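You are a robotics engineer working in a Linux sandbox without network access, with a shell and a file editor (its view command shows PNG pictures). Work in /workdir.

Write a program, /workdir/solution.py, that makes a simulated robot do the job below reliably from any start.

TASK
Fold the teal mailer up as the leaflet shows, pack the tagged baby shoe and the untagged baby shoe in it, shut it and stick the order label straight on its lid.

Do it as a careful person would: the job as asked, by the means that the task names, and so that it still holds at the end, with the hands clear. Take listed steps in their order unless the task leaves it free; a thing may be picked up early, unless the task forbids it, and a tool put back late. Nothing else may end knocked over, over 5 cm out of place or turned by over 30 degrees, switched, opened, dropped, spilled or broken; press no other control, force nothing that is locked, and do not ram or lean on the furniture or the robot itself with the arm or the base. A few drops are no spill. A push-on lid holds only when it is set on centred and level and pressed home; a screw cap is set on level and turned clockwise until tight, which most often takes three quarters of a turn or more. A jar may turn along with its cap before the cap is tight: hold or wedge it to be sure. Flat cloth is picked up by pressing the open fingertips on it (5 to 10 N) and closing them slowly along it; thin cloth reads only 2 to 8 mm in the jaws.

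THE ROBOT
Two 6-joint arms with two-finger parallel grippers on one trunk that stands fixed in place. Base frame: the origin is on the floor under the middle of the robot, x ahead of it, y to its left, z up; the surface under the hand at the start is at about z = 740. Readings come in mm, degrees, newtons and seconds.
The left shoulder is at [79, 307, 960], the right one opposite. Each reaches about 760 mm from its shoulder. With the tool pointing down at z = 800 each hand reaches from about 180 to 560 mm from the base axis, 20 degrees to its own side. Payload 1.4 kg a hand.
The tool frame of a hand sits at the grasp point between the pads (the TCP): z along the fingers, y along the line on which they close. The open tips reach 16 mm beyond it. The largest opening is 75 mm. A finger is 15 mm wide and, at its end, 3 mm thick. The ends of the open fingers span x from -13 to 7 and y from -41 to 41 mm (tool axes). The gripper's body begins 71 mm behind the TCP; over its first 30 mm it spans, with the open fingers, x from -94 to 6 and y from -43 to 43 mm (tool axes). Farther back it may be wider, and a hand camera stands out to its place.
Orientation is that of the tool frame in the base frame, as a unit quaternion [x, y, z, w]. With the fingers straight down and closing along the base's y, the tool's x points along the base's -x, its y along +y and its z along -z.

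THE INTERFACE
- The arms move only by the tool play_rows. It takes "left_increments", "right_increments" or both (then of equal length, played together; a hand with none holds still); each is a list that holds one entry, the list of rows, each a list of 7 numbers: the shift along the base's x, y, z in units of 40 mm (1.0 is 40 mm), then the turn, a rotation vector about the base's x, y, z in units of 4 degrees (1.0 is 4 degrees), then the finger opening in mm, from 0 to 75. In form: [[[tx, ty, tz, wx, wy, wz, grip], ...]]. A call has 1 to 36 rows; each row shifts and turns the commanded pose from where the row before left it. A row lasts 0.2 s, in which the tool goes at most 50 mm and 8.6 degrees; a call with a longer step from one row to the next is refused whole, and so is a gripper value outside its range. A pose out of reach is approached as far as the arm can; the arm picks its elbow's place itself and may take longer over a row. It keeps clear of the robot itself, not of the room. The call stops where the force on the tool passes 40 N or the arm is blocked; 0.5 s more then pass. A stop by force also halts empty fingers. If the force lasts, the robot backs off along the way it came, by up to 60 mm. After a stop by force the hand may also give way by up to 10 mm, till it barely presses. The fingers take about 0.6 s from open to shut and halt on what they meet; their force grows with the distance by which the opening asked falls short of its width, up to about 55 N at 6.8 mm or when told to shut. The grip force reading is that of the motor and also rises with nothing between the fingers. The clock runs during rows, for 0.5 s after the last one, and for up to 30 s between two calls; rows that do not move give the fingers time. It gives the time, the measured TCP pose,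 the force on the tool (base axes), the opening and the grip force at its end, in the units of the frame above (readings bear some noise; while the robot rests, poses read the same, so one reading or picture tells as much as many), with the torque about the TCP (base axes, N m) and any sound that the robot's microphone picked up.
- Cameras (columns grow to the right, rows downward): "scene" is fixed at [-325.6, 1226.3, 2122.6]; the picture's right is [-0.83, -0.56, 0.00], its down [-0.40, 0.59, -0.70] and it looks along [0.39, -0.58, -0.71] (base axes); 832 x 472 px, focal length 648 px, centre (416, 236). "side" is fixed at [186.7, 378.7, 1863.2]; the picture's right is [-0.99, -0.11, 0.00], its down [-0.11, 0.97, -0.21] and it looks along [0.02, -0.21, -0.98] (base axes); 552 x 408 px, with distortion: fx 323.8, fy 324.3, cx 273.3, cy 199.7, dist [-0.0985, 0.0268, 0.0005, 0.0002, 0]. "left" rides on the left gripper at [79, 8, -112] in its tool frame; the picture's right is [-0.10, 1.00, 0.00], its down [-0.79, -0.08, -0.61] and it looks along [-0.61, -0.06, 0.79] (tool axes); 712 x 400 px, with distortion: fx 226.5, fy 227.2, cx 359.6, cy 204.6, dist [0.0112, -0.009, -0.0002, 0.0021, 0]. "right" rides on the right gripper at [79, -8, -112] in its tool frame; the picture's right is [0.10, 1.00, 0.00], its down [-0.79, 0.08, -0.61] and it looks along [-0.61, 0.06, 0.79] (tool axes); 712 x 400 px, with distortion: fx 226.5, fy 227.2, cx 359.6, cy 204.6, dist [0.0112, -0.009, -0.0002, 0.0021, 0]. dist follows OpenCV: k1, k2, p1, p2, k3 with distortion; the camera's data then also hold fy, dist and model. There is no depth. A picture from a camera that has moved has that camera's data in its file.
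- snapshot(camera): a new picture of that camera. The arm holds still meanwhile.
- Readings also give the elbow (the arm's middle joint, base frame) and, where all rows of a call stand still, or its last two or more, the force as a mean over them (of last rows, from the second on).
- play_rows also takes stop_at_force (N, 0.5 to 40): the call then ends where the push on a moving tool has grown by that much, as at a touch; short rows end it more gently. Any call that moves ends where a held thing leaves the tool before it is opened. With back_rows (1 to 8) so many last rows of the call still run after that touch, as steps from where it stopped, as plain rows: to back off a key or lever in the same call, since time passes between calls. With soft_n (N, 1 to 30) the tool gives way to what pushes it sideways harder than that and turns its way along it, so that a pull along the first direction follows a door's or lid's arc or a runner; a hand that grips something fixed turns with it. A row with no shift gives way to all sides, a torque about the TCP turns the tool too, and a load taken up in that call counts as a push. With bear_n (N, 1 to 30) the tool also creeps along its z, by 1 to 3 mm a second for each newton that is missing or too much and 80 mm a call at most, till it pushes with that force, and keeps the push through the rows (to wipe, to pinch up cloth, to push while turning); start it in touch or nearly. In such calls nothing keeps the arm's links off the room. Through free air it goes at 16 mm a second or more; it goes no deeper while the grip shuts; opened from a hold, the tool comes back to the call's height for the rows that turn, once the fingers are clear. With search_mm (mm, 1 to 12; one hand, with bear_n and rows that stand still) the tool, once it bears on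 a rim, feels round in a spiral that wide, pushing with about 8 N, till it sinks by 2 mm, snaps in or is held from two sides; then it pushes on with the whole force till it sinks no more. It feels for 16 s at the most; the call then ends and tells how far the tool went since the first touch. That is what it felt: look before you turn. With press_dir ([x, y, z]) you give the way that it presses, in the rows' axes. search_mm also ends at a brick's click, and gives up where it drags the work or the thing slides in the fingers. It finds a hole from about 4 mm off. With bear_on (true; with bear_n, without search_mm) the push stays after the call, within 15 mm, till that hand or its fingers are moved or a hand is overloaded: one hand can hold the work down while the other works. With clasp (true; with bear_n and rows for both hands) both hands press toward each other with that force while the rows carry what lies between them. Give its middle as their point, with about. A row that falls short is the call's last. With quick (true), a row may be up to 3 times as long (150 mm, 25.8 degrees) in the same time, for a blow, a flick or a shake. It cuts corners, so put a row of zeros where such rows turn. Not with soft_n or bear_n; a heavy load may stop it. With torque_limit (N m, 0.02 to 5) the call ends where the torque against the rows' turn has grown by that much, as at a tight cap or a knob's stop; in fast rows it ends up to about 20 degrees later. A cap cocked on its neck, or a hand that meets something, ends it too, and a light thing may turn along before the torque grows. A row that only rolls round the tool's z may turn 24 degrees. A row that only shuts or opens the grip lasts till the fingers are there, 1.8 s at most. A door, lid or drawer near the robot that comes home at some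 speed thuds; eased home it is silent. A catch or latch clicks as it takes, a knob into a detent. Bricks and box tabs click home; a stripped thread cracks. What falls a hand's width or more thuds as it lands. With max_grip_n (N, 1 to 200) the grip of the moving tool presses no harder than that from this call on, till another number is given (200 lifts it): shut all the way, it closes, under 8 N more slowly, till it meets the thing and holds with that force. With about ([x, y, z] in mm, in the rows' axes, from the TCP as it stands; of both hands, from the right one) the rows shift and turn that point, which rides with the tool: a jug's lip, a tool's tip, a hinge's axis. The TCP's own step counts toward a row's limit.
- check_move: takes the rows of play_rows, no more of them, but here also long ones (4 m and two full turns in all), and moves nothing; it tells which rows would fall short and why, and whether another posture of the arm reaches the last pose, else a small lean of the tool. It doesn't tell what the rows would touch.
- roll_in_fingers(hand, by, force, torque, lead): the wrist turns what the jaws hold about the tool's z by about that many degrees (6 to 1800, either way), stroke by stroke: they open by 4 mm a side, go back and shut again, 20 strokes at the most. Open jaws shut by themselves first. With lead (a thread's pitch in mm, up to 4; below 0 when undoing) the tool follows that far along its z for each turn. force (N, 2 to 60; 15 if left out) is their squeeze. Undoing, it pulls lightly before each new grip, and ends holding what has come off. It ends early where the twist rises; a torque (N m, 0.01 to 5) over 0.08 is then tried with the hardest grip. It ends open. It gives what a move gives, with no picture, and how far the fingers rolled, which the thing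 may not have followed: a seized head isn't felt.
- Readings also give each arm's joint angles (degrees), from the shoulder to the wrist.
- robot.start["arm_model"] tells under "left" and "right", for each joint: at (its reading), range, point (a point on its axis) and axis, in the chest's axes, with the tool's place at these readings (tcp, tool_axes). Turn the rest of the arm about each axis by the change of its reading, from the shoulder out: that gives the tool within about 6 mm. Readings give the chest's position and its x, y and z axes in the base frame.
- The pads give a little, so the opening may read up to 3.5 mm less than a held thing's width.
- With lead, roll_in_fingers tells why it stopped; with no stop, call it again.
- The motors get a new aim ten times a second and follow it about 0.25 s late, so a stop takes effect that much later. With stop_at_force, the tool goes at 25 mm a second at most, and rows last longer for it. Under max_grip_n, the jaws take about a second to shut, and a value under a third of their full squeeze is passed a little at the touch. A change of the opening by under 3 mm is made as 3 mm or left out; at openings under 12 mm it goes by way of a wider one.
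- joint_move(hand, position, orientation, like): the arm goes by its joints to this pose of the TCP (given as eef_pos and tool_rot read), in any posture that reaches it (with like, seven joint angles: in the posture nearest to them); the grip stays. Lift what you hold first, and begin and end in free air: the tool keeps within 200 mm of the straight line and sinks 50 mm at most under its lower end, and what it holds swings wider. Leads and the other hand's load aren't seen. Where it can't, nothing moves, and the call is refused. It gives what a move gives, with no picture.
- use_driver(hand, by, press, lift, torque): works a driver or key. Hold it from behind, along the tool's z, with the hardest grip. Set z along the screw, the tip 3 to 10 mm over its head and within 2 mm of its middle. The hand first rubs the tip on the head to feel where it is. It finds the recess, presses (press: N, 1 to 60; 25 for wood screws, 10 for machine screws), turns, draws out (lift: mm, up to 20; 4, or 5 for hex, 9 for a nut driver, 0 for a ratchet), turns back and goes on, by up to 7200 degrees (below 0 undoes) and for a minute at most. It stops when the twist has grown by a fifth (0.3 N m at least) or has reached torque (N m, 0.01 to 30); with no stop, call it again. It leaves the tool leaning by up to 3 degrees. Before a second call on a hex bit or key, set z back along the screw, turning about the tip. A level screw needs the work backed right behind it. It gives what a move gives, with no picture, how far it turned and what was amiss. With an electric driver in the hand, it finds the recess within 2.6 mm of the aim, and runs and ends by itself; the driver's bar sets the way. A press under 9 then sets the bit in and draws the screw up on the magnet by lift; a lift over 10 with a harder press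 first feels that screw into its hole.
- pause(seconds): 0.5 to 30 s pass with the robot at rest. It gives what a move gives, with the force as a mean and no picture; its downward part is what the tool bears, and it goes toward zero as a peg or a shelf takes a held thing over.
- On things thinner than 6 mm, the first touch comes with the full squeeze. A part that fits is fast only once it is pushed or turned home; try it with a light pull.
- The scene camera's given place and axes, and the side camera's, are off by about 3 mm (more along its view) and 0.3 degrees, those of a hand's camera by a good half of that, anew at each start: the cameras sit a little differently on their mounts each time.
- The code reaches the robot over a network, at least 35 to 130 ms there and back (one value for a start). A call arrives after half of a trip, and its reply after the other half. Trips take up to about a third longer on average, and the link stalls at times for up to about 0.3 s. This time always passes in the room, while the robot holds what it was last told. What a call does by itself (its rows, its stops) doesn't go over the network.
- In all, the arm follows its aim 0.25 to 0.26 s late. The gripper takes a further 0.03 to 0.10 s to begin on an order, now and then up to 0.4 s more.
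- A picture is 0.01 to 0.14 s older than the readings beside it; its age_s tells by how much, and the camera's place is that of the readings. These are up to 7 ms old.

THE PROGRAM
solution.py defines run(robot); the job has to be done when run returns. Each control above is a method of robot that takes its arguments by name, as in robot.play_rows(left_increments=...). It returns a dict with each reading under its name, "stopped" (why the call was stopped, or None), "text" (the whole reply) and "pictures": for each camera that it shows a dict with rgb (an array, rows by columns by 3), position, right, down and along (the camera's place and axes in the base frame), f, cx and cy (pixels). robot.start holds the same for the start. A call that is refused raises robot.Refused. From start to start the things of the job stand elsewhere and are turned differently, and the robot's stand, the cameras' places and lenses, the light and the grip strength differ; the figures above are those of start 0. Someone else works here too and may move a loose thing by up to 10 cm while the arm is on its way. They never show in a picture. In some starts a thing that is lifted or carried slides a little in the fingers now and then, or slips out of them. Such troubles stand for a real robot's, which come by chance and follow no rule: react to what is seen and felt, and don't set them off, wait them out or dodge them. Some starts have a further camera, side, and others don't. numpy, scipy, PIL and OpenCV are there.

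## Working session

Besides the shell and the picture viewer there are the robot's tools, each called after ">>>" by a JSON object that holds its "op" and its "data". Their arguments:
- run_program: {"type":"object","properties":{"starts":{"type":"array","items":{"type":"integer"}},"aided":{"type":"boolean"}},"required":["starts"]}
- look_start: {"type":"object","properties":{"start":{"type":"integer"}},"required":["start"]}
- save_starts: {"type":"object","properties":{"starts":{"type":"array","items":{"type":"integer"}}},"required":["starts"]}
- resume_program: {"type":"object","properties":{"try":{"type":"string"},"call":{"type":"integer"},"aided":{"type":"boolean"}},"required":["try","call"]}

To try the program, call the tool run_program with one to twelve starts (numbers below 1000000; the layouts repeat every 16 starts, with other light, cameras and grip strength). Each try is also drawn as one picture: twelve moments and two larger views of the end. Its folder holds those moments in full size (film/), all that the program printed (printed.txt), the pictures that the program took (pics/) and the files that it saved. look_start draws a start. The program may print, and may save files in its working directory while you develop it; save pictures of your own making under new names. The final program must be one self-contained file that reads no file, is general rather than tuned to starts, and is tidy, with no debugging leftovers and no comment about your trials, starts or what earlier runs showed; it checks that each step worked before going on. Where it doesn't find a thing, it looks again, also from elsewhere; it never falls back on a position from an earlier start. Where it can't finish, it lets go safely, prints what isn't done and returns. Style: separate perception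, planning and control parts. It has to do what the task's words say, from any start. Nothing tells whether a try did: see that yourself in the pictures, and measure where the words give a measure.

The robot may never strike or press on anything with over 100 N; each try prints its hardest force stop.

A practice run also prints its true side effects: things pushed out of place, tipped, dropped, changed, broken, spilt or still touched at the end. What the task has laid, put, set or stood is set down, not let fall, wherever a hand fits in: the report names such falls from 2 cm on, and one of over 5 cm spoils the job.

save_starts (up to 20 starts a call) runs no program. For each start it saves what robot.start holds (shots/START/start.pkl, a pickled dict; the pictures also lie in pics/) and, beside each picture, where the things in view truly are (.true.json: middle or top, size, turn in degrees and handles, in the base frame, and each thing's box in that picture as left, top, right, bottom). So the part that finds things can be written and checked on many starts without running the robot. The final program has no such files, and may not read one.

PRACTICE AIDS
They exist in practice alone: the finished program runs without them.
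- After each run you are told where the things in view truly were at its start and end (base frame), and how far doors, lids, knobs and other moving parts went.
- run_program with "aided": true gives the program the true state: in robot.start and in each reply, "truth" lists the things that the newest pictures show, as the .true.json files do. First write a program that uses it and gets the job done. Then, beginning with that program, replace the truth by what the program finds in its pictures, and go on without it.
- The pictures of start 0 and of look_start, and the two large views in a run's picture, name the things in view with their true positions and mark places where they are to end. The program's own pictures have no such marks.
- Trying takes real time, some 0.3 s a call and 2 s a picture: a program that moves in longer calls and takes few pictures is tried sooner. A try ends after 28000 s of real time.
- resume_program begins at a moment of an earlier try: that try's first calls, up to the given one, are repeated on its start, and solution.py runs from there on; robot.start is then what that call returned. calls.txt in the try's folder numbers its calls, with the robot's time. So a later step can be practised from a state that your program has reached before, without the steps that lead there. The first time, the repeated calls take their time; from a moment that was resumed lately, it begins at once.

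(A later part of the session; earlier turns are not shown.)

```bash
cd /workdir && cat src/d_routes.py
```

```text
# =============================================================================
# Planning: where to work, and how to get there
# =============================================================================

TRUNK = (np.eye(4), (-400, -700, 600), (110, 700, 905))
TABLE = (np.eye(4), (0, -2000, 500), (2000, 2000, TABLE_Z))
FACING_AWAY = -90.0


def shortfall(value, wanted):
    """Penalty for a value that falls short."""
    return np.maximum(0.0, wanted - value) ** 2 / 10


def spheres_at(hand, way):
    return arm_spheres(hand, inverse(hand, way.tool), way.opening)


def strain(model, way, obstacles):
    """Penalty of a waypoint for joints near their limits and for a hand near the table or obstacles."""
    q = inverse(model.hand, way.tool)
    margin = joint_margin(q - model.params[:6])
    spheres = arm_spheres(model.hand, q, way.opening)[:LINKS.start]
    body = spheres[PALM.start:]
    return (shortfall(margin, 14) + 100 * (margin < 1) + shortfall(obstacles.clearance(spheres), 25)
            + 3 * shortfall((body[:, 2] - body[:, 3]).min() - TABLE_Z, 10))


def spread_out(points, count):
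    """Numbers of so many points, picked to lie far from each other."""
    distances = np.linalg.norm(points - points.mean(0), axis=1)
    picked = []
    for _ in range(min(count, len(points))):
        picked.append(int(distances.argmax()))
        distances = np.linalg.norm(points[:, None] - points[picked], axis=2).min(1)
    return picked


def rest_way(hand):
    """Where a hand waits, out of the other's way and looking down on its side of the table."""
    return Way(place(spin(Z * -SIDE[hand] * 10) @ DOWN, TIP, (290, SIDE[hand] * 380, TABLE_Z + 195)), 75)


def outward_way(hand, x=400.0, y=230.0):
    """A hand's camera looks out over its own side of the table."""
    return Way(place(spin(Z * SIDE[hand] * 60) @ DOWN, TIP, (x, SIDE[hand] * y, TABLE_Z + 180)), 75)


def viewpoints():
    """Hands and places from which to look for a thing that is missing."""
    for hand in HANDS:
        yield hand, outward_way(hand)
        yield hand, Bench(hand).way(attitude(10, 15, 40), TIP, (80, 0, 190), 75).on(planar(400, 0, FACING_AWAY))
        yield hand, outward_way(hand, 470, 380)
        yield hand, outward_way(hand, 280, 380)
        yield hand, rest_way(hand)


def plan_travel(model, start, goal, obstacles, other_arm, load):
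    """Steps (joint angles, opening) from one waypoint to another, and the least gap to the other arm."""
    low, high = JOINT_RANGE.T + [[3], [-3]]

    def rise(way, height):
        lift = max(0.0, TABLE_Z + height - apply(way.tool, TIP)[2])
        steps = np.linspace(0, lift, int(np.ceil(lift / 22)) + 1)
        return [(np.clip(model.joints(way.lifted(step).tool), low, high), way.opening) for step in steps]

    def swing(a, b):
        count = int(max(np.abs(a - b).max() / 4, gap(forward(model.hand, a), forward(model.hand, b))[0] / 22)) + 1
        return [(q, goal.opening) for q in np.linspace(a, b, count + 1)[1:]]

    def gaps(q, opening):
        q = model.true_joints(q)
        spheres = np.vstack([arm_spheres(model.hand, q, opening),
                             np.c_[apply(forward(model.hand, q), load[:, :3]), load[:, 3]]])
        return obstacles.clearance(spheres), clearance(spheres, other_arm)

    best = (np.inf,)
    rest = model.joints(rest_way(model.hand).tool)
    for by_rest, height in itertools.product((False, True), (0, 60, 100, 140, 180, 220)):
        up, down = rise(start, height), rise(goal, height)[::-1]
        stops = [up[-1][0]] + [rest] * by_rest + [down[0][0]]
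        across = [step for a, b in zip(stops, stops[1:]) for step in swing(a, b)]
        hurry = 2.0 * (len(up) + len(down)) + len(across)
        if hurry < best[0]:
            found = np.array([gaps(*step) for step in up[1:] + across + down[1:]])
            cost = hurry + shortfall(found.min(1), 30).sum()
            if cost < best[0]:
                best = (cost, up + up[-1:] + across[1::2] + down[:1] + down, found[:, 1].min())
    return best[1:]


def calibration_ways(model, picture, blank, obstacles, heights, count, posture):
    """Places, far apart in joint space, from which a hand's camera sees much of the blank."""
    outline = apply(blank, outline_samples(BLANK_OUTLINE, 30.0)[0])
    middle = planar(*apply(blank, 60 * Y)[:2], FACING_AWAY)
    ways, joints, seen = [], [], []
    for inward, ahead, yaw, *target in itertools.product((0, 25, 48), (-6, 10, 25), (-25, 15, 55, 95),
                                                         (-40, 70, 180, 290), (-90, 0, 70), heights):
        way = Bench(model.hand).way(attitude(inward, ahead, yaw), TIP, target, 75).on(middle)
        q = inverse(model.hand, way.tool)
        if joint_margin(q) > 10 and obstacles.clearance(arm_spheres(model.hand, q, 75)) > 30:
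            ways.append(way)
            joints.append(q)
            seen.append(picture.shows(picture.project(outline, way.tool @ model.mount)).mean())
    good = np.flatnonzero(seen >= min(0.6, np.percentile(seen, 75)))
    left = list(good[spread_out(np.array(joints)[good] * (1.5, 1.5, 1, 1, 1, 0.6), count)])
    ordered = []
    while left:
        left.sort(key=lambda index: -np.abs(joints[index] - posture).max())
        posture = joints[left[-1]]
        ordered.append(ways[left.pop()])
    return ordered


def rim_of(mailer):
    """Points all over the mailer's rims, in its own frame."""
    frames = mailer.moved_to(np.eye(4)).frames()[RIM_PANEL[::5]]
    return np.einsum("nij,nj->ni", frames[:, :3, :3], RIM_POINTS[::5]) + frames[:, :3, 3]


class Stance:
    """The best place for the mailer, near a given heading, for the hands to make some moves at it."""

    def __init__(self, moves, mailer, yaw, room, models):
        self.yaw, self.room, self.models = yaw, room, models
        self.obstacles, self.rim = Blocks(room.fixtures() + [TRUNK]), rim_of(mailer)
        self.least_support = -20 if mailer.folds["back"] < 30 else 10
        self.edges = [move.edge for move in moves if isinstance(move, Flap)]
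        ways = [pair for move in moves for pair in move.ways()]
        features = [np.r_[1e4 * SIDE[hand], way.tool[:3, 3], 150 * way.tool[:3, :3].ravel()] for hand, way in ways]
        self.ways = [ways[index] for index in spread_out(np.array(features), 26)]
        self.frame = self.search()
        self.least = self.cost(self.frame)

    def cost(self, frame, bound=np.inf):
        cost = (wrap(heading(frame) - self.yaw) ** 2 / 40
                + 2 * shortfall(self.obstacles.distance(apply(frame, self.rim)).min(), 30)
                + shortfall(min(map(self.room.support, apply(frame, PANEL_CORNERS[0]))), self.least_support)
                + sum(3 * shortfall(abs(self.room.support(apply(frame, edge)) - 3), 24) for edge in self.edges))
        for hand, way in self.ways:
            if cost < bound:
                cost += strain(self.models[hand], way.on(frame), self.obstacles)
        return cost

    def search(self):
        best = (np.inf, None)

        def consider(x, y, yaw):
            pull = np.hypot(x - 380, y) / 60
            return min(best, (pull + self.cost(planar(x, y, yaw), best[0] - pull), (x, y, yaw)))

        for x, y in sorted(itertools.product(range(300, 501, 40), range(-160, 241, 40)), key=lambda p: abs(p[1])):
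            best = consider(x, y, self.yaw)
        for step in (20, 20, 10, 10, 5):
            for move in np.vstack([np.eye(3), -np.eye(3)]) * (step, step, step / 3):
                best = consider(*(best[1] + move))
        return planar(*best[1])

    def room_needed(self):
        """Spheres that cover the hands at their work."""
        return np.vstack([spheres_at(hand, way.on(self.frame))[:LINKS.start] for hand, way in self.ways])


def along(frames, spacing):
    """Frames on a route, with a turn of one degree counted as two millimetres."""
    return [blend(a, b, t) for a, b in zip(frames, frames[1:])
            for t in np.linspace(0, 1, int(np.dot(gap(a, b), (1, 2)) / spacing) + 2)[1:]]


def plan_route(mailer, goal, room):
    """Frames through which the mailer slides to a goal, clear of the fixtures and of the table's edge."""
    obstacles, rim = Blocks(room.fixtures() + [TRUNK]), rim_of(mailer)

    def cost(route):
        return 3 * len(route) + sum(1.2 + shortfall(obstacles.distance(apply(frame, rim)).min(), 35) / 2
                                    + shortfall(room.support(apply(frame, 20 * Y)), 70) / 2
                                    for frame in along(route, 25))

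    direct = [mailer.frame, goal]
    middle = blend(*direct, 0.5)[:3, 3]
    return min([direct] + [[mailer.frame, pose(blend(*direct, t)[:3, :3], middle + (x, y, 0)), goal]
                           for x, y, t in itertools.product((-70, 0, 70), range(-140, 141, 70), (0, 0.5, 1))], key=cost)


def room_on_route(mailer, route):
    """Spheres that cover the mailer on a route."""
    points = np.vstack([apply(frame, rim_of(mailer)) for frame in route[:1] + along(route, 30)])
    return np.c_[points, np.full(len(points), 15.0)]


class Stroke:
    """Both hands press on the flat blank and slide it along; the ways lie in the base frame."""

    FORCE, SPAN = 8.0, 105.0

    def __init__(self, start, goal, centre):
        self.start, self.goal = start, goal
        across = blend(start, goal, 0.5)[1, :3]
        self.spots = {hand: (*centre, CARD) + SIDE[hand] * self.SPAN * across for hand in HANDS}

    def spot(self, hand, t):
        return apply(blend(self.start, self.goal, t), self.spots[hand])

    def way(self, hand, t, down=0.0, drag=0.0):
        rotation = spin(X * -SIDE[hand] * 20) @ spin(Y * -10) @ spin(Z * -SIDE[hand] * 20) @ DOWN
        onward = self.spot(hand, t + 0.01) - self.spot(hand, t)
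        push = drag * onward / (np.linalg.norm(onward) + 0.1) - down * Z
        return Way(place(rotation, TIP, self.spot(hand, t)), 0, push)

    def landing(self, hand):
        return [self.way(hand, 0).lifted(4)] + [self.way(hand, 0, force) for force in (1, 3, self.FORCE)]

    def sliding(self, hand):
        return [self.way(hand, t, self.FORCE, 0.6 * self.FORCE) for t in np.linspace(0, 1, 7)]

    def further(self, hand, tool, behind):
        """The last way, sent on by as much as the finger lags behind."""
        return Way(shift(*behind) @ tool, 0, self.sliding(hand)[-1].push)

    def reached(self, tips):
        """The blank's frame if it has followed the fingertips."""
        lines = [points["left"] - points["right"] for points in (tips, self.spots)]
        yaw = np.subtract(*[np.degrees(np.arctan2(line[1], line[0])) for line in lines])
        return planar(*(sum(tips.values()) - spin(Z * yaw) @ sum(self.spots.values()))[:2] / 2, yaw)


def plan_stroke(route, room, models):
    """A stroke over the first part of a route."""
    distance, angle = gap(*route[:2])
    share = 1 / np.ceil(max(distance / 220, angle / 52, 1e-3))
    obstacles = Blocks(room.fixtures() + [TRUNK])

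    def cost(stroke):
        return sum(strain(models[hand], stroke.way(hand, t), obstacles)
                   + shortfall(room.support(stroke.spot(hand, t)), 40)
                   + np.abs(stroke.spots[hand] - 40 * Y).max() / 20
                   + 100 * (panel_at(stroke.spots[hand] + raised(rectangle(-12, 12, -12, 12))) == 255).sum()
                   for hand in HANDS for t in (0, 0.5, 1))

    return min((Stroke(route[0], blend(*route[:2], share), centre)
                for centre in itertools.product((-70, -35, 0, 35, 70), (-30, 10, 50, 90))), key=cost)


def plan_carry(mailer, route, room, models):
    """The hand, and its pinch on the front wall in the mailer's frame, that can draw the mailer along a route."""
    obstacles, frames = Blocks(room.fixtures() + [TRUNK]), route[:1] + along(route, 90)
    lean = 90 - mailer.folds["front"]
    options = []
    for hand, side, tilt, x in itertools.product(HANDS, (1, -1), (-15, 0, 20, 35), (-25, 25)):
        rotation = facing(ray(0.6 * lean - 90, Y), side * X) @ spin(Y * -tilt)
        way = Way(pose(rotation, (x, -WALL_Y - 40 * sind(lean), 40)), 36)
        cost = abs(tilt - 15) / 20 + sum(strain(models[hand], way.on(frame), obstacles) for frame in frames)
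        options.append((cost, hand, way))
    return min(options, key=lambda option: option[0])[1:]


class ShoeGrip:
    """A grip across a shoe's middle, pitched along the shoe; a skew or a roll helps where reach is short."""

    HEIGHT, OPENING = 20.0, 72.0

    def __init__(self, hand, turned, pitch, skew, roll):
        self.hand = hand
        self.holding = spin(Y * -pitch) @ DOWN
        self.taking = spin(Z * (turned + skew)) @ spin(X * roll) @ self.holding
        self.awkwardness = abs(pitch - 10) / 10 + abs(skew) / 3 + abs(roll) / 1.5

    def take(self, shoe):
        return Way(place(self.taking, TIP, self.HEIGHT * Z), self.OPENING).on(shoe)

    def put(self, spot):
        return Way(place(self.holding, TIP, (self.HEIGHT + 1) * Z), 0).on(spot)

    def load(self):
        """Spheres that cover the held shoe, in the tool's frame."""
        ends = np.array([[-36, 0, 0], [36, 0, 0]]) @ self.holding + TIP
        return beads(*ends, 22, 4)


def plan_shoe_grip(shoe, spots, obstacles, models):
    """The best grip on a shoe that is to go to a spot, given for each hand that may do it."""
    def cost(grip):
        ways = [grip.take(shoe), grip.take(shoe).lifted(70), grip.put(spots[grip.hand])]
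        return grip.awkwardness + sum(strain(models[grip.hand], way, obstacles) for way in ways)

    grips = [ShoeGrip(*choice) for choice in
             itertools.product(spots, (0, 180), (-10, 10, 25, 40), (0, -15, 15), (0, -12, 12, -24, 24))]
    best = (np.inf, None)
    for grip in sorted(grips, key=lambda grip: grip.awkwardness):
        if grip.awkwardness < best[0] and cost(grip) < best[0]:
            best = (cost(grip), grip)
    return best[1]


def box_spots(mailer, y):
    """For each hand the frame in which it sets a shoe down in the box."""
    return {hand: mailer.frame @ shift(0, y, 1) @ turn(Z, 90 - 90 * SIDE[hand]) for hand in HANDS}


def plan_parking(shoe, others, needed, room, models):
    """For the hand on its side, a free spot for a shoe that is in the way."""
    hand = "left" if shoe[1, 3] > 0 else "right"
    obstacles, grip = Blocks(room.fixtures() + [TRUNK] + others), ShoeGrip(hand, 0, 10, 0, 0)

    def cost(spot):
        ends = apply(spot, [(-60, 0, 0), (60, 0, 0)])
        return (shortfall(Blocks([shoe_box(spot)]).clearance(needed), 60) / 2 + gap(spot, shoe)[0] / 40
                + strain(models[hand], grip.take(spot), obstacles) + shortfall(obstacles.distance(ends).min(), 45)
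                + sum(shortfall(room.support(end), 40) for end in ends))

    return {hand: min((planar(x, SIDE[hand] * y, SIDE[hand] * yaw) for x, y, yaw
                       in itertools.product(range(260, 581, 40), range(300, 661, 40), (0, 60))), key=cost)}


def plan_label_grips(label, room, models):
    """For each side that the camera may be on, the best pinch on the label, with its penalty."""
    hand = "left" if label[1, 3] > 0 else "right"
    obstacles = Blocks(room.fixtures()[:1] + [TRUNK])

    def cost(grip):
        return abs(grip.skew) / 4 + sum(strain(models[hand], way.on(label), obstacles)
                                        for way in (grip.hover(), grip.pinch(), grip.peeling()[-1]))

    grips = [min((LabelGrip(hand, skew, side) for skew in range(-32, 33, 8)), key=cost) for side in (1, -1)]
    return [(cost(grip), grip) for grip in grips]
```

```bash
cd /workdir && cat src/e_control.py
```

```text
# =============================================================================
# Control
# =============================================================================

def pushing_torque(hand, way):
    """Joint torques for a push, lessened where the soft joints would trail the command too far."""
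    q = inverse(hand, way.tool)
    torque = joint_torque(hand, q, way.point, way.push)
    lead = gap(forward(hand, q), forward(hand, q + torque / Arm.STIFFNESS))[0]
    return torque * min(1.0, Arm.LONGEST_LEAD / (lead + 1e-6))


class Arm:
    """What is known of one arm: its model, its readings and what it was last told."""

    FRICTION = np.array([0.3, 0.4, 0.35, 0.38, 0.44, 0.38])
    FRICTION_PER_LOAD = np.array([0.04, 0.055, 0.06, 0.15, 0.25, 0.15])
    STIFFNESS = np.radians([80.0, 80.0, 80.0, 10.0, 10.0, 10.0])
    LONGEST_LEAD = 92.0

    def __init__(self, hand, start):
        self.hand = hand
        self.reading = start
        tool = pose(np.array(start["arm_model"][hand]["tool_axes"]).T, start[hand + "_eef_pos"])
        self.model = ArmModel(hand, invert(tool) @ Picture(hand, start["pictures"][hand], {}).pose)
        self.opening = min(75.0, self.width)
        self.rebase()

    def read_pose(self):
        return pose(Rotation.from_quat(self.reading[self.hand + "_tool_rot"]).as_matrix(),
                    self.reading[self.hand + "_eef_pos"])

    def posture(self):
        q = inverse(self.hand, self.read_pose())
        return q, gravity_torque(self.hand, q), q - inverse(self.hand, self.command)

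    @property
    def tool(self):
        """Where the fingers truly are."""
        return self.model.tool(self.posture())

    @property
    def goal(self):
        """Where the fingers were last sent."""
        return self.model.tool((self.aim, gravity_torque(self.hand, self.aim), 0.0))

    @property
    def width(self):
        return self.reading[self.hand + "_width"]

    @property
    def force(self):
        return np.array(self.reading[self.hand + "_force"])

    def command_for(self, q, opening, torque):
        """Commanded pose that sends the joints to q with this torque, their friction made up for."""
        self.slack = np.clip(self.slack + (q - self.aim) / 0.2, -1, 1)
        self.trim = self.trim * np.exp(-np.abs(q - self.aim) / 8)
        self.aim, self.opening, self.torque = q, opening, torque
        friction = self.FRICTION + self.FRICTION_PER_LOAD * np.abs(torque - gravity_torque(self.hand, q))
        wanted = q + friction * self.slack + self.trim + torque / self.STIFFNESS
        return forward(self.hand, np.clip(wanted, JOINT_RANGE[:, 0] + 0.5, JOINT_RANGE[:, 1] - 0.5))

    def row_to(self, command):
        step = (command[:3, 3] - self.command[:3, 3]) / 40
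        twist = spin_vector(command[:3, :3] @ self.command[:3, :3].T) / 4
        self.command = command
        return [float(v) for v in (*step, *twist, np.clip(self.opening, 0, 75))]

    def rebase(self):
        """After a stop the robot's command is where the arm stands."""
        self.command = self.read_pose()
        self.aim = self.posture()[0]
        self.trim, self.slack, self.torque = np.zeros((3, 6))


class Rig:
    """Both arms: moves through true poses, and pictures with true camera poses."""

    def __init__(self, robot):
        self.robot = robot
        self.arms = {hand: Arm(hand, robot.start) for hand in HANDS}
        self.models = {hand: arm.model for hand, arm in self.arms.items()}
        self.gains = {}
        self.clicks = 0

    def __getitem__(self, hand):
        return self.arms[hand]

    def take(self, reply):
        for arm in self.arms.values():
            arm.reading = reply
        self.clicks += str(reply.get("heard", "")).count("click")
        return reply

    def develop(self, camera, reply):
        picture = Picture(camera, reply["pictures"][camera],
                          {hand: (arm.posture(), arm.width) for hand, arm in self.arms.items()})
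        picture.register(self.models)
        gain = self.gains[camera] if camera in self.gains else white_balance(picture)
        if gain is not None:
            picture.gain = gain
        return picture

    def snapshot(self, camera):
        return self.develop(camera, self.robot.snapshot(camera=camera))

    def play(self, tracks, **options):
        """Plays lists of (joint angles, opening, torque), one per hand.

        Any stop relaxes both arms, so the idle one is told its push again. A card that slides
        out from between the jaws is no reason to stop: the rest of the track is played."""
        idle = {hand: [(arm.aim, arm.opening, arm.torque)] for hand, arm in self.arms.items()
                if hand not in tracks and arm.torque.any()}
        rows, steps = {hand: [] for hand in tracks}, []
        for index, step in enumerate(zip(*tracks.values())):
            legs = {hand: (self[hand].command, self[hand].command_for(*aim)) for hand, aim in zip(tracks, step)}
            count = int(np.ceil((np.array([gap(*leg) for leg in legs.values()]) / (49.0, 8.5)).max() + 1e-9))
            for hand, leg in legs.items():
                rows[hand] += [self[hand].row_to(blend(*leg, (i + 1) / count)) for i in range(count)]
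            steps += [index] * count
        for first in range(0, len(steps), 36):
            batch = {hand + "_increments": [rows[hand][first:first + 36]] for hand in rows}
            reply = self.take(self.robot.play_rows(**batch, **options))
            if reply["stopped"] or "out of reach" in reply["text"]:
                for hand in HANDS if reply["stopped"] else tracks:
                    self[hand].rebase()
                row = re.search(r"row (\d+).*held thing", reply["stopped"] or "")
                if not row:
                    raise Failed(f"a move was cut short ({reply['stopped'] or 'out of reach'})")
                if idle:
                    self.play(idle)
                done = steps[min(first + int(row.group(1)), len(steps) - 1)]
                return self.play({hand: track[done:] for hand, track in tracks.items()}, **options)

    def move(self, legs, **options):
        """Plays legs, each a speed (mm/s) and a list of waypoints for each hand; the hands keep in step."""
        tracks = {hand: [] for hand in legs[0][1]}
        last = {hand: (self[hand].goal, self[hand].opening, self[hand].torque) for hand in tracks}
        for speed, paths in legs:
            for ways in zip(*paths.values()):
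                ends = {hand: (way.tool, way.opening, pushing_torque(hand, way)) for hand, way in zip(paths, ways)}
                gaps = np.array([(*gap(last[hand][0], ends[hand][0]),
                                  np.abs((ends[hand][2] - last[hand][2]) / Arm.STIFFNESS).max())
                                 for hand in paths]).max(axis=0)
                count = int(max(1, np.ceil(gaps / (0.2 * speed, min(6.0, 0.08 * speed), 1.5)).max()))
                for hand, t in itertools.product(paths, np.arange(1, count + 1) / count):
                    q = self.models[hand].joints(blend(last[hand][0], ends[hand][0], t))
                    if joint_margin(q) < -3:
                        raise Failed(f"the {hand} hand cannot reach where it is needed")
                    tracks[hand].append((q, *(a + t * (b - a) for a, b in zip(last[hand][1:], ends[hand][1:]))))
                last = ends
        self.play(tracks, **options)

    def grip(self, hand, opening, rows=3, **options):
        self.play({hand: [(self[hand].aim, opening, self[hand].torque)] * rows}, **options)
        return self[hand].width

    def settle(self, *hands, within=1.5, tries=3):
        """Trims the commands of free hands until they rest where they were sent."""
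        for _ in range(tries):
            off = [self[hand] for hand in hands if gap(self[hand].tool, self[hand].goal)[0] > within]
            if not off:
                break
            for arm in off:
                error = arm.aim - arm.posture()[0]
                behind = error * arm.slack > 0
                arm.trim = np.clip(arm.trim + np.where(behind, 0.9, 0.3) * error, -2.0, 2.0)
                arm.slack = np.where(np.abs(error) > 0.12, np.sign(error), arm.slack)
            self.play({arm.hand: [(arm.aim, arm.opening, arm.torque)] for arm in off})


NO_LOAD = np.zeros((0, 4))


class Worker:
    """The robot together with what it knows of the mailer and the room."""

    def __init__(self, robot):
        self.rig = Rig(robot)
        self.mailer, self.room = None, Room()
        self.presses = {}

    def obstacles(self):
        return Blocks([TABLE, TRUNK] + self.room.fixtures() + self.room.shoe_boxes()
                      + (self.mailer.boxes() if self.mailer else []))

    def here(self, hand):
        return Way(self.rig[hand].goal, self.rig[hand].opening)

    def in_mailer(self, hand):
        """Where a hand truly is, in the mailer's frame."""
        return invert(self.mailer.frame) @ self.rig[hand].tool

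    def go(self, hand, *legs, frame=np.eye(4), **options):
        """Follows legs, each a speed and the waypoints, which lie in the given frame."""
        self.rig.move([(speed, {hand: [way.on(frame) for way in ways]}) for speed, *ways in legs], **options)

    def work(self, hand, *legs, **options):
        self.go(hand, *legs, frame=self.mailer.frame, **options)

    def travel(self, hand, way, load=NO_LOAD):
        """Goes to a waypoint through free air; the other hand makes way if it is idle."""
        if self.rig[hand].torque.any():
            self.go(hand, (100, self.here(hand)), (60, self.here(hand).lifted(12)))
        self.presses.pop(hand, None)
        other = self.rig[OTHER[hand]]

        def plan():
            return plan_travel(self.rig.models[hand], self.here(hand), way, self.obstacles(),
                               spheres_at(other.hand, self.here(other.hand)), load)

        steps, gap_to_other = plan()
        if gap_to_other < 20 and not other.torque.any() and not self.is_resting(other.hand):
            self.rest(other.hand, make_way=False)
            steps, gap_to_other = plan()
        if gap_to_other < -3:
            raise Failed("the arms are in each other's way")
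        self.rig.play({hand: [(q, opening, np.zeros(6)) for q, opening in steps]})

    def is_resting(self, hand):
        return gap(self.rig[hand].goal, rest_way(hand).tool)[0] < 30

    def rest(self, hand, make_way=True):
        if self.is_resting(hand):
            return
        if make_way:
            return self.travel(hand, rest_way(hand))
        steps, _ = plan_travel(self.rig.models[hand], self.here(hand), rest_way(hand), self.obstacles(),
                               spheres_at(OTHER[hand], self.here(OTHER[hand])), NO_LOAD)
        self.rig.play({hand: [(q, opening, np.zeros(6)) for q, opening in steps]})

    def look(self, *hands, doubtful=None):
        """Brings the mailer's model up to date from the hands' cameras; gives how far the mailer had moved."""
        tracker = MailerTracker([self.rig.snapshot(hand) for hand in hands])
        before, doubtful = self.mailer, doubtful or {}
        found = tracker.fit(before, doubtful)
        if not tracker.explains(*found):
            found = max(found, tracker.fit(tracker.find_again(before), doubtful), key=lambda fit: tracker.score(fit[0]))
        if not tracker.explains(*found):
            raise Failed("the mailer does not look as it should")
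        self.mailer = found[0]
        return np.dot(gap(before.frame, self.mailer.frame), (1, 2))

    def expect(self, folds):
        self.mailer = self.mailer.with_folds(folds)

    def approach(self, hand, way, holder=None, doubtful=None):
        """Brings a hand to a waypoint at the mailer and the holder down on it, and looks whether it has moved."""
        self.travel(hand, way.on(self.mailer.frame))
        lands = holder is not None and not np.array_equal(self.presses.get(holder.hand), holder.spot)
        if lands:
            self.travel(holder.hand, holder.hover.on(self.mailer.frame))
        if self.look(hand, *[OTHER[hand]] * lands, doubtful=doubtful) > 25:
            raise Failed("the mailer was not where it had been")
        if lands:
            self.bear_down(holder)
            self.look(hand)

    def bear_down(self, press):
        self.work(press.hand, (100, press.landing[0].lifted(15)), (40, *press.landing))
        self.presses[press.hand] = press.spot

    def let_go(self):
        """Both hands relax, open a little and rise clear."""
        for hand in sorted(HANDS, key=lambda hand: self.rig[hand].torque.any()):
            arm = self.rig[hand]
            try:
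                self.rig.play({hand: [(arm.posture()[0], min(75.0, arm.width + 14), np.zeros(6))] * 3}, max_grip_n=200)
                self.rest(hand)
            except Failed as trouble:
                print(f"The {hand} hand could not withdraw: {trouble}.")
        self.presses.clear()
```

```bash
cd /workdir && cat src/f_job.py
```

```text
# =============================================================================
# The job
# =============================================================================

def check(condition, trouble):
    if not condition:
        raise Failed(trouble)


class Job(Worker):
    """The steps. Each starts from what it sees and raises Failed unless it sees or feels that it worked."""

    def __init__(self, robot):
        super().__init__(robot)
        self.sessions = []
        self.stance = self.lid_side = self.label_grip = None

    # ----- Getting to know the room and the arms -----

    def look_round(self, what, find, pictures=None):
        """Looks from more and more places until the thing is found."""
        pictures = pictures or [self.rig.snapshot(camera) for camera in ("scene", *HANDS)]
        found = find(pictures)
        for hand, way in viewpoints():
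            if found is None:
                self.travel(hand, way)
                pictures.append(self.rig.snapshot(hand))
                found = find(pictures)
        check(found is not None, f"{what} is not in sight")
        return found

    def find_mailer(self):
        pictures = [self.rig.develop(camera, self.rig.robot.start) for camera in ("scene", *HANDS)]
        for picture in pictures[1:]:
            calibrate_fingers(self.rig.models[picture.camera], [picture])
        self.mailer = Mailer(self.look_round("the mailer", find_blank, pictures))

    def calibrate(self, heights, count):
        """Learns the arms' errors from views of the blank; a first and a last view show whether it lay still."""
        first, second = HANDS
        self.rest(second)
        pictures = [self.rig.snapshot(second)]
        for hand in HANDS:
            self.rest(OTHER[hand])
            for way in calibration_ways(self.rig.models[hand], self.rig.develop(hand, self.rig.robot.start),
                                        self.mailer.frame, self.obstacles(), heights, count, self.rig[hand].aim):
                self.travel(hand, way)
                self.rig.grip(hand, 75, rows=1)
                pictures.append(self.rig.snapshot(hand))
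        pictures.append(self.rig.snapshot(first))
        views = [(picture, *view) for picture in pictures if (view := view_of_blank(picture, self.mailer.frame))]
        check(views, "the blank's outline is not to be seen")
        seen = views[-1][0].pose @ invert(views[-1][1])
        self.mailer = Mailer(planar(*seen[:2, 3], heading(seen)))
        check(all(sum(view[0].camera == hand for view in views) >= 3 for hand in HANDS), "too few views of the blank")
        models = copy.deepcopy(self.rig.models)
        frame, misfit = calibrate_arms(models, self.sessions + [(self.mailer.frame, views)])
        check(misfit < 4.0, "the views of the blank do not agree")
        self.sessions.append((frame, views))
        self.mailer = Mailer(frame)
        for hand, model in self.rig.models.items():
            own = [view[0] for view in views if view[0].camera == hand]
            model.params = models[hand].params
            calibrate_fingers(model, own)
            self.rig.gains[hand] = np.median([picture.gain for picture in own], axis=0)

    def survey_room(self):
        pictures = []
        for hand in HANDS[::-1]:
            for way in (outward_way(hand), rest_way(hand)):
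                self.travel(hand, way)
                pictures.append(self.rig.snapshot(hand))
        pictures.append(self.rig.snapshot("scene"))
        earlier = [view[0] for view in self.sessions[-1][1]]
        for picture in earlier:
            picture.register(self.rig.models)
        outline, leaflet_foot = find_table(pictures + earlier)
        label = self.look_round("the label", lambda seen: find_feeder(seen, outline), pictures)
        self.room = Room(outline, leaflet_foot, label)
        self.find_loose_shoes(2, pictures)

    def find_loose_shoes(self, count, pictures=None):
        def find(seen):
            shoes = [shoe for shoe in find_shoes(seen, self.room.outline, 2) if not self.is_packed(shoe)]
            return shoes[:count] if len(shoes) >= count else None

        self.room.shoes = self.look_round("a shoe", find, pictures)

    def is_packed(self, shoe):
        inside = (np.abs(apply(invert(self.mailer.frame), shoe[:3, 3])[:2]) < (SIDE_X, WALL_Y)).all()
        return inside and self.mailer.folds["left inner"] > 60

    # ----- Bringing the mailer where the hands can work on it -----

    def choose_flat_stance(self):
        def effort(side):
            distance, angle = gap(self.mailer.frame, stances[side].frame)
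            return stances[side].least + distance / 40 + angle / 8

        stances = {side: Stance(first_folds(side) + [BackWall(side)], self.mailer, FACING_AWAY + 90 * SIDE[side],
                                self.room, self.rig.models) for side in HANDS}
        self.lid_side = min(HANDS, key=effort)
        self.stance = stances[self.lid_side]

    def choose_box_stance(self):
        ears = [Ear(hand, wall) for hand in HANDS for wall in ("front", "back")]
        self.stance = Stance(ears + outer_walls() + [Uprights("right")] + inner_walls(), self.mailer, FACING_AWAY,
                             self.room, self.rig.models)

    def choose_packing_stance(self):
        options = []
        for cost, grip in plan_label_grips(self.room.label, self.room, self.rig.models):
            stance = Stance([Lid(OTHER[grip.hand]), grip], self.mailer, FACING_AWAY, self.room, self.rig.models)
            options.append((cost + stance.least, grip, stance))
        _, self.label_grip, self.stance = min(options, key=lambda option: option[0])

    def take_stance(self, tolerance=40.0):
        """Moves the mailer, and any shoe in its way, until it lies about as well as planned."""
        for _ in range(8):
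            if self.stance.cost(self.mailer.frame) < self.stance.least + tolerance:
                return self.clear_shoes(self.stance.room_needed())
            route = plan_route(self.mailer, self.stance.frame, self.room)
            self.clear_shoes(np.vstack([self.stance.room_needed(), room_on_route(self.mailer, route)]))
            (self.carry if self.mailer.folds["front"] > 55 else self.slide)(route)
            tolerance = min(tolerance, 10.0) + 2
        raise Failed("the mailer will not go where the hands can work on it")

    def clear_shoes(self, needed):
        for index, shoe in enumerate(self.room.shoes):
            if Blocks([shoe_box(shoe)]).clearance(needed) < 12:
                spots = plan_parking(shoe, self.room.shoe_boxes(without=shoe), needed, self.room, self.rig.models)
                grip = self.pick_shoe(index, spots)
                self.put_shoe(grip, spots[grip.hand])
                self.room.shoes.insert(index, spots[grip.hand])

    def slide(self, route):
        stroke = plan_stroke(route, self.room, self.rig.models)
        for hand in HANDS:
            self.travel(hand, stroke.way(hand, 0).lifted(70))
        if self.look(*HANDS) > 25:
            return
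        self.rig.move([(100, {hand: [stroke.way(hand, 0).lifted(20)] for hand in HANDS}),
                       (50, {hand: stroke.landing(hand) for hand in HANDS}),
                       (90, {hand: stroke.sliding(hand) for hand in HANDS})])
        for _ in range(2):
            behind = {hand: (stroke.spot(hand, 1) - apply(self.rig[hand].tool, TIP)) * (1, 1, 0) for hand in HANDS}
            if max(map(np.linalg.norm, behind.values())) > 7:
                self.rig.move([(50, {hand: [stroke.further(hand, self.rig[hand].goal, behind[hand])] for hand in HANDS})])
        reached = stroke.reached({hand: apply(self.rig[hand].tool, TIP) for hand in HANDS})
        ends = {hand: Way(self.rig[hand].tool, 0) for hand in HANDS}
        self.rig.move([(100, {hand: [Way(way.tool, 0, -4 * Z), way, way.lifted(15), way.lifted(90)]
                              for hand, way in ends.items()})])
        self.mailer = self.mailer.moved_to(reached)
        self.look(*HANDS)

    def carry(self, route):
        """Draws the mailer along by its front wall."""
        hand, astride = plan_carry(self.mailer, route, self.room, self.rig.models)
        self.rest(OTHER[hand])
        self.approach(hand, astride.lifted(65))
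        self.work(hand, (80, astride))
        self.pinch(hand, "the front wall")
        self.go(hand, (100, *[astride.opened(0).on(frame) for frame in along([self.mailer.frame] + route[1:], 50)]))
        self.mailer = self.mailer.moved_to(route[-1])
        self.rig.settle(hand, within=3, tries=1)
        self.rig.grip(hand, astride.opening)
        self.work(hand, (120, astride.lifted(90)))
        self.look(hand)

    def pinch(self, hand, what):
        check(0.6 < self.rig.grip(hand, 0, max_grip_n=200) < 5, f"{what} is not between the fingers")

    # ----- Folding -----

    def lift_edge(self, flap, top):
        hand, overhangs = flap.hand, self.room.support(apply(self.mailer.frame, flap.edge)) < 3
        self.work(flap.holder.hand, (60, flap.holder.braced(3 * flap.inward)))
        landing = flap.landing(overhangs)
        self.work(hand, (120, landing[0].lifted(20)), (60, landing[0].lifted(4)), (30, *landing),
                  (20, *flap.catching(overhangs)))
        radius = np.clip(flap.polar(self.in_mailer(hand))[0], flap.length - 6, flap.length + 6)
        self.work(hand, (50, *flap.lifting(radius, top)))
        held = flap.polar(self.in_mailer(hand))[0] > radius - 7
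        self.work(hand, (100, *flap.leaving(radius, top)))
        self.work(flap.holder.hand, (60, flap.holder.braced(0 * Z)))
        return held

    def fold_flap(self, number):
        flap = first_folds(self.lid_side)[number]
        hand, name = flap.hand, flap.name
        self.take_stance()
        self.approach(hand, flap.hover, flap.holder, {name: (-3, 105)})
        for _ in range(3):
            if self.mailer.folds[name] < 16:
                self.expect({name: 29 if self.lift_edge(flap, 60) else 5})
                self.work(hand, (120, flap.hover))
                self.look(hand, doubtful={name: (-3, 50)})
        start = min(self.mailer.folds[name], 80)
        check(start >= 16, "the edge slips off the finger")
        behind = flap.behind(start)[0]
        self.work(hand, (120, behind.lifted(40)), (70, behind), (45, *flap.sweeping(start)),
                  (100, *flap.returning()))
        self.expect({name: flap.rest})
        self.look(hand, doubtful={name: (-3, 105)})
        check(self.mailer.folds[name] > flap.rest - 14, "it has sprung back")

    def fold_back_wall(self):
        move = BackWall(self.lid_side)
        self.take_stance()

        def astride():
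            return move.way(self.mailer.folds["back"], self.mailer.folds["lid"], 0, 32)

        self.approach(move.hand, astride().lifted(70), move.holder, {"back": (0, 80), "lid": (-80, 0)})
        self.rig.settle(move.hand)
        self.work(move.hand, (80, astride()))
        self.pinch(move.hand, "the wing")
        self.work(move.hand, (60, *move.folding(self.mailer.folds["back"])), (80, *move.returning()))
        self.rig.grip(move.hand, 40)
        self.work(move.hand, (100, move.returning()[-1].opened(40).lifted(70)))
        self.expect(move.RESULT)
        self.look(move.hand, doubtful={"back": (0, 90), "lid": (-90, 0)})
        check(self.mailer.folds["back"] > 52, "it has sprung back")

    def fold_ear(self, hand, wall):
        ear = Ear(hand, wall)
        self.take_stance()

        def astride():
            return ear.astride(self.mailer.folds[wall], self.mailer.folds[ear.name])

        self.approach(hand, astride()[0].lifted(60), ear.holder)
        opened, shut = astride()
        self.work(hand, (80, opened), (40, shut))
        self.pinch(hand, "the ear")
        self.work(hand, (100, *ear.twisting(self.mailer.folds[ear.name]), *ear.returning()))
        self.rig.grip(hand, 36, rows=2)
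        self.work(hand, (120, ear.returning()[-1].opened(36).lifted(60)))
        self.expect({ear.name: 77})
        self.look(hand, doubtful={ear.name: (-15, 95)})
        check(self.mailer.folds[ear.name] > 62, "it has sprung back")

    def raise_outer_wall(self, number):
        wall = outer_walls()[number]
        hand = wall.hand
        self.take_stance()
        self.approach(hand, wall.hover, wall.holder)
        if self.mailer.folds[f"{hand} inner"] < 10:
            check(self.lift_edge(wall, 72), "the edge slips off the finger")
            self.expect({f"{hand} inner": 15})
        self.work(hand, (100, *wall.reaching()), (50, *wall.gathering(), wall.pinch(25, 31)))
        self.pinch(hand, "the inner wall")
        self.work(hand, (65, *wall.raising()))
        self.rig.grip(hand, 30, rows=2)
        self.work(hand, (120, wall.raising()[-1].opened(30).lifted(60)))
        self.expect(wall.result)
        self.look(hand, doubtful={wall.name: (0, 60)})
        check(self.mailer.folds[wall.name] > 22, "it has sprung back")

    def hold_walls_upright(self, hand):
        move = Uprights(hand)
        self.travel(move.helper, move.on_ear(30).lifted(80).on(self.mailer.frame))
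        self.approach(hand, move.pinch(90, 45))
        self.work(hand, (100, move.pinch(opening=45)))
        self.pinch(hand, "the front wall")
        self.work(hand, (40, move.pinch(), move.pinch(force=7)))
        self.expect({"front": 90})
        self.look(move.helper, doubtful={"back": (50, 90)})
        lean = 93 - self.mailer.folds["back"]
        self.work(move.helper, (120, move.on_ear(lean).lifted(15)))
        self.rig.settle(move.helper)
        self.work(move.helper, (30, *move.drawing(max(lean, 18))))
        self.work(move.helper, (40, *move.bearing(self.in_mailer(move.helper))))
        self.expect({"back": 91})
        self.work(hand, (120, move.pinch(), *[move.pinch(opening=20)] * 2, move.pinch(110, 20)))

    def lock_side(self, number):
        wall = inner_walls()[number]
        hand, clicks = wall.hand, self.rig.clicks
        self.take_stance()
        if wall.holder is None:
            self.hold_walls_upright(hand)
        self.approach(hand, wall.hover, wall.holder)
        self.work(hand, (150, *wall.reaching()), (50, *wall.raising(self.mailer.folds[f"{hand} top"])),
                  (40, *wall.rolling()))
        for squeeze, force in ((7, 18), (4, 26), (25, 26)):
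            if self.rig.clicks < clicks + 2:
                self.work(hand, (30, *[wall.clamp()] * 4), max_grip_n=200)
                self.rig.grip(hand, 0, rows=2, max_grip_n=squeeze)
                self.work(hand, (30, wall.clamp(6), wall.clamp(force)))
        self.work(hand, (100, wall.astride(13, 6), *[wall.astride(13, 18)] * 2, wall.astride(85, 18)), max_grip_n=200)
        if self.rig.clicks < clicks + 2:
            self.expect({f"{hand} outer": 46, f"{hand} top": 42, f"{hand} inner": 48})
            raise Failed("the tabs did not click into their slots")
        self.expect(wall.result)

    # ----- Packing -----

    def pick_shoe(self, index, spots):
        """Takes a shoe up; gives the grip."""
        for _ in range(4):
            shoe = self.room.shoes[index]
            obstacles = Blocks([TRUNK] + self.room.fixtures() + self.room.shoe_boxes(without=shoe) + self.mailer.boxes())
            grip = plan_shoe_grip(shoe, spots, obstacles, self.rig.models)
            self.rest(OTHER[grip.hand])
            self.travel(grip.hand, grip.take(shoe).lifted(80))
            others = [other for other in self.room.shoes if other is not shoe]
            seen = find_shoe_near(self.rig.snapshot(grip.hand), shoe, others)
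            if seen is None or self.is_packed(seen):
                self.find_loose_shoes(len(self.room.shoes))
                continue
            self.room.shoes[index] = seen
            if np.dot(gap(seen, shoe), (1, 1)) > 25:
                continue
            self.go(grip.hand, (100, grip.take(seen).lifted(45)), (70, grip.take(seen)))
            self.rig.grip(grip.hand, 0, rows=6, max_grip_n=18)
            self.go(grip.hand, (80, grip.take(seen).opened(0).lifted(35)))
            if self.holds_shoe(grip.hand):
                del self.room.shoes[index]
                return grip
            self.rig.grip(grip.hand, grip.OPENING, max_grip_n=200)
        raise Failed("the shoe will not be picked up")

    def holds_shoe(self, hand):
        return 15 < self.rig[hand].width < 60

    def put_shoe(self, grip, spot, height=35.0):
        hand, put = grip.hand, grip.put(spot)
        self.travel(hand, put.lifted(height), grip.load())
        self.rig.settle(hand)
        if self.holds_shoe(hand):
            self.go(hand, (70, put.lifted(10)), (40, put))
        if not self.holds_shoe(hand):
            self.find_loose_shoes(len(self.room.shoes) + 1)
            raise Failed("the shoe has slipped out")
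        opening = self.rig[hand].width + 8
        self.rig.grip(hand, opening, max_grip_n=200)
        self.go(hand, (90, put.opened(opening).lifted(height + 25)))

    def pack_shoe(self, y):
        self.take_stance()
        index = int(np.argmin([gap(shoe, self.mailer.frame)[0] for shoe in self.room.shoes]))
        grip = self.pick_shoe(index, box_spots(self.mailer, y))
        self.travel(grip.hand, grip.put(box_spots(self.mailer, y)[grip.hand]).lifted(80), grip.load())
        self.look(grip.hand)
        self.put_shoe(grip, box_spots(self.mailer, y)[grip.hand], 80)
        if not shoe_lies_at(self.rig.snapshot(grip.hand), self.mailer.frame @ shift(y=y)):
            self.find_loose_shoes(len(self.room.shoes) + 1)
            raise Failed("the shoe is not in the box")

    # ----- Shutting and labelling -----

    def shut_lid(self):
        lid = Lid(OTHER[self.label_grip.hand])
        hand, helper = lid.hand, lid.helper
        self.take_stance()
        self.approach(helper, lid.pinch(85, 30), doubtful={"lid": (-80, 60)})
        self.rig.settle(helper, within=2)
        self.work(helper, (60, lid.pinch(opening=30)))
        self.pinch(helper, "the front wall")
        self.work(helper, (40, lid.pinch(force=4)))
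        ajar = max(75.0, 180 - self.mailer.folds["back"] - self.mailer.folds["lid"])
        self.approach(hand, lid.push(ajar, share=0, off=14, aside=100))
        self.work(hand, (100, lid.push(ajar, share=0, off=14)), (70, *lid.raising(ajar)))
        self.work(helper, (100, lid.pinch(), *[lid.pinch(opening=14)] * 2, *lid.unpinching()))
        self.work(hand, (50, *lid.lowering()))
        self.expect({"lid": 42})
        self.look(helper, doubtful={"lid": (20, 60)})
        self.work(helper, (100, lid.guide(46, 91, 36, off=25)))
        self.rig.move([(30, {who: [way.on(self.mailer.frame) for way in ways] for who, ways in lid.tucking().items()})])
        self.work(hand, (30, *lid.closing()))
        self.expect(lid.RESULT)
        height = apply(self.in_mailer(hand), TIP)[2]
        self.work(hand, (30, lid.push(0, share=0), lid.push(0, share=0, off=15)), (100, lid.push(0, share=0, off=60)))
        self.look(*HANDS, doubtful={"lid": (-20, 93)})
        check(height < BOX_HEIGHT + 7 and self.mailer.folds["lid"] > 74, "the lid does not go down")

    def pick_label(self):
        grip = self.label_grip
        hand = grip.hand
        for _ in range(3):
            expected = self.room.label
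            self.travel(hand, grip.hover().on(expected))
            self.rig.settle(hand, within=1)
            seen = find_label([self.rig.snapshot(hand)], expected)
            self.room.label = seen if seen is not None else self.look_round(
                "the label", lambda pictures: find_feeder(pictures, self.room.outline))
            if seen is not None and np.dot(gap(seen, expected), (1, 1)) < 20:
                break
        else:
            raise Failed("the label is not where it seemed to be")
        self.go(hand, (50, grip.pinch()), frame=self.room.label)
        self.rig.settle(hand, within=1)
        self.rig.grip(hand, 0, rows=4, max_grip_n=200)
        self.go(hand, (50, *grip.peeling()), frame=self.room.label)
        check(self.label_in_hand() is not None, "the label is not between the fingers")

    def label_in_hand(self):
        """The label's frame in the tool's frame, or None."""
        tool = self.rig[self.label_grip.hand].tool
        seen = find_label([self.rig.snapshot(self.label_grip.hand)], tool @ self.label_grip.label_in_tool(), 12.0)
        return None if seen is None else invert(tool) @ seen

    def stick_label(self):
        grip = self.label_grip
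        hand, lid = grip.hand, Lid(OTHER[grip.hand])
        x, y = LABEL_ON_LID
        steady = lid.press(x + SIDE[hand] * (LABEL_WIDTH / 2 + 22), y - 6, 6)
        self.approach(lid.hand, steady.hover)
        self.bear_down(steady)
        laying = [way.on(LABEL_PLACE) for way in grip.laying()]
        self.travel(hand, laying[0].lifted(25).on(self.mailer.frame), grip.load())
        self.rig.settle(hand, within=1)
        self.look(*HANDS)
        self.work(hand, (30, *laying))
        press = lid.press(x, y + 15, 12)
        self.work(lid.hand, (50, steady.landing[0], steady.landing[0].lifted(8), press.landing[0].lifted(8),
                             *press.landing))
        frame = self.mailer.frame @ LABEL_PLACE
        self.go(hand, (40, *grip.unsticking()), (20, grip.withdrawing()[0]), (50, grip.withdrawing()[1]), frame=frame)

    def smooth_label(self):
        """Dabs the label down all over, which also presses the lid home, and looks at both."""
        lid = Lid(OTHER[self.label_grip.hand])
        self.rest(lid.helper)
        self.approach(lid.hand, lid.press(*LABEL_ON_LID, 0).hover, doubtful={"lid": (60, 93)})
        for dx, dy in ((0, 33), (-18, 5), (18, 5), (0, -10), (-17, -32), (17, -32)):
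            dab = lid.press(LABEL_ON_LID[0] + dx, LABEL_ON_LID[1] + dy, 8)
            self.work(lid.hand, (80, dab.landing[0].lifted(10 + 120 * cosd(min(90, self.mailer.folds["lid"])))),
                      (40, *dab.landing, dab.landing[0].lifted(10)))
        self.work(lid.hand, (100, dab.hover.lifted(30)))
        self.expect(lid.RESULT)
        self.look(lid.hand, doubtful={"lid": (60, 93)})
        check(self.mailer.folds["lid"] > 85, "the lid has come up again")
        check(find_label([self.rig.snapshot(lid.hand)], self.mailer.frame @ LABEL_PLACE) is not None,
              "the label is not on the lid")

    def withdraw(self):
        for hand in HANDS:
            self.rest(hand)

    STEPS = (
        ("find the mailer", find_mailer),
        ("calibrate the arms", calibrate, (150, 205), 5),
        ("survey the table", survey_room),
        ("choose a place for the blank", choose_flat_stance),
        ("lay the blank ready", take_stance, 10.0),
        ("calibrate the arms again", calibrate, (70, 130), 6),
        ("fold the front wall", fold_flap, 0),
        ("fold the first lid wing", fold_flap, 1),
        ("fold the second lid wing", fold_flap, 2),
        ("fold the tuck flap", fold_flap, 3),
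        ("fold the back wall", fold_back_wall),
        ("choose a place for the sides", choose_box_stance),
        ("turn the mailer", take_stance, 10.0),
        ("fold the right front ear", fold_ear, "right", "front"),
        ("fold the right back ear", fold_ear, "right", "back"),
        ("fold the left front ear", fold_ear, "left", "front"),
        ("fold the left back ear", fold_ear, "left", "back"),
        ("raise the right outer wall", raise_outer_wall, 0),
        ("raise the left outer wall", raise_outer_wall, 1),
        ("lock the right side", lock_side, 0),
        ("lock the left side", lock_side, 1),
        ("choose a place for packing", choose_packing_stance),
        ("set the box ready", take_stance, 10.0),
        ("pack the first shoe", pack_shoe, 23.0),
        ("pack the second shoe", pack_shoe, -25.0),
        ("shut the lid", shut_lid),
        ("take the label", pick_label),
        ("stick the label on", stick_label),
        ("press the label and the lid down", smooth_label),
        ("withdraw the hands", withdraw))

    def persist(self, name, step, *arguments):
        """Tries a step several times, letting go in between; tells whether it was done."""
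        for _ in range(5):
            try:
                step(self, *arguments)
                return True
            except (Failed, self.rig.robot.Refused) as trouble:
                print(f"Trouble trying to {name}: {trouble}.")
                self.let_go()
        return False


def run(robot):
    job = Job(robot)
    for number, step in enumerate(Job.STEPS):
        if not job.persist(*step):
            print("Not done:", "; ".join(name for name, *_ in Job.STEPS[number:]) + ".")
            return
    print("The mailer is folded, packed, shut and labelled.")
```

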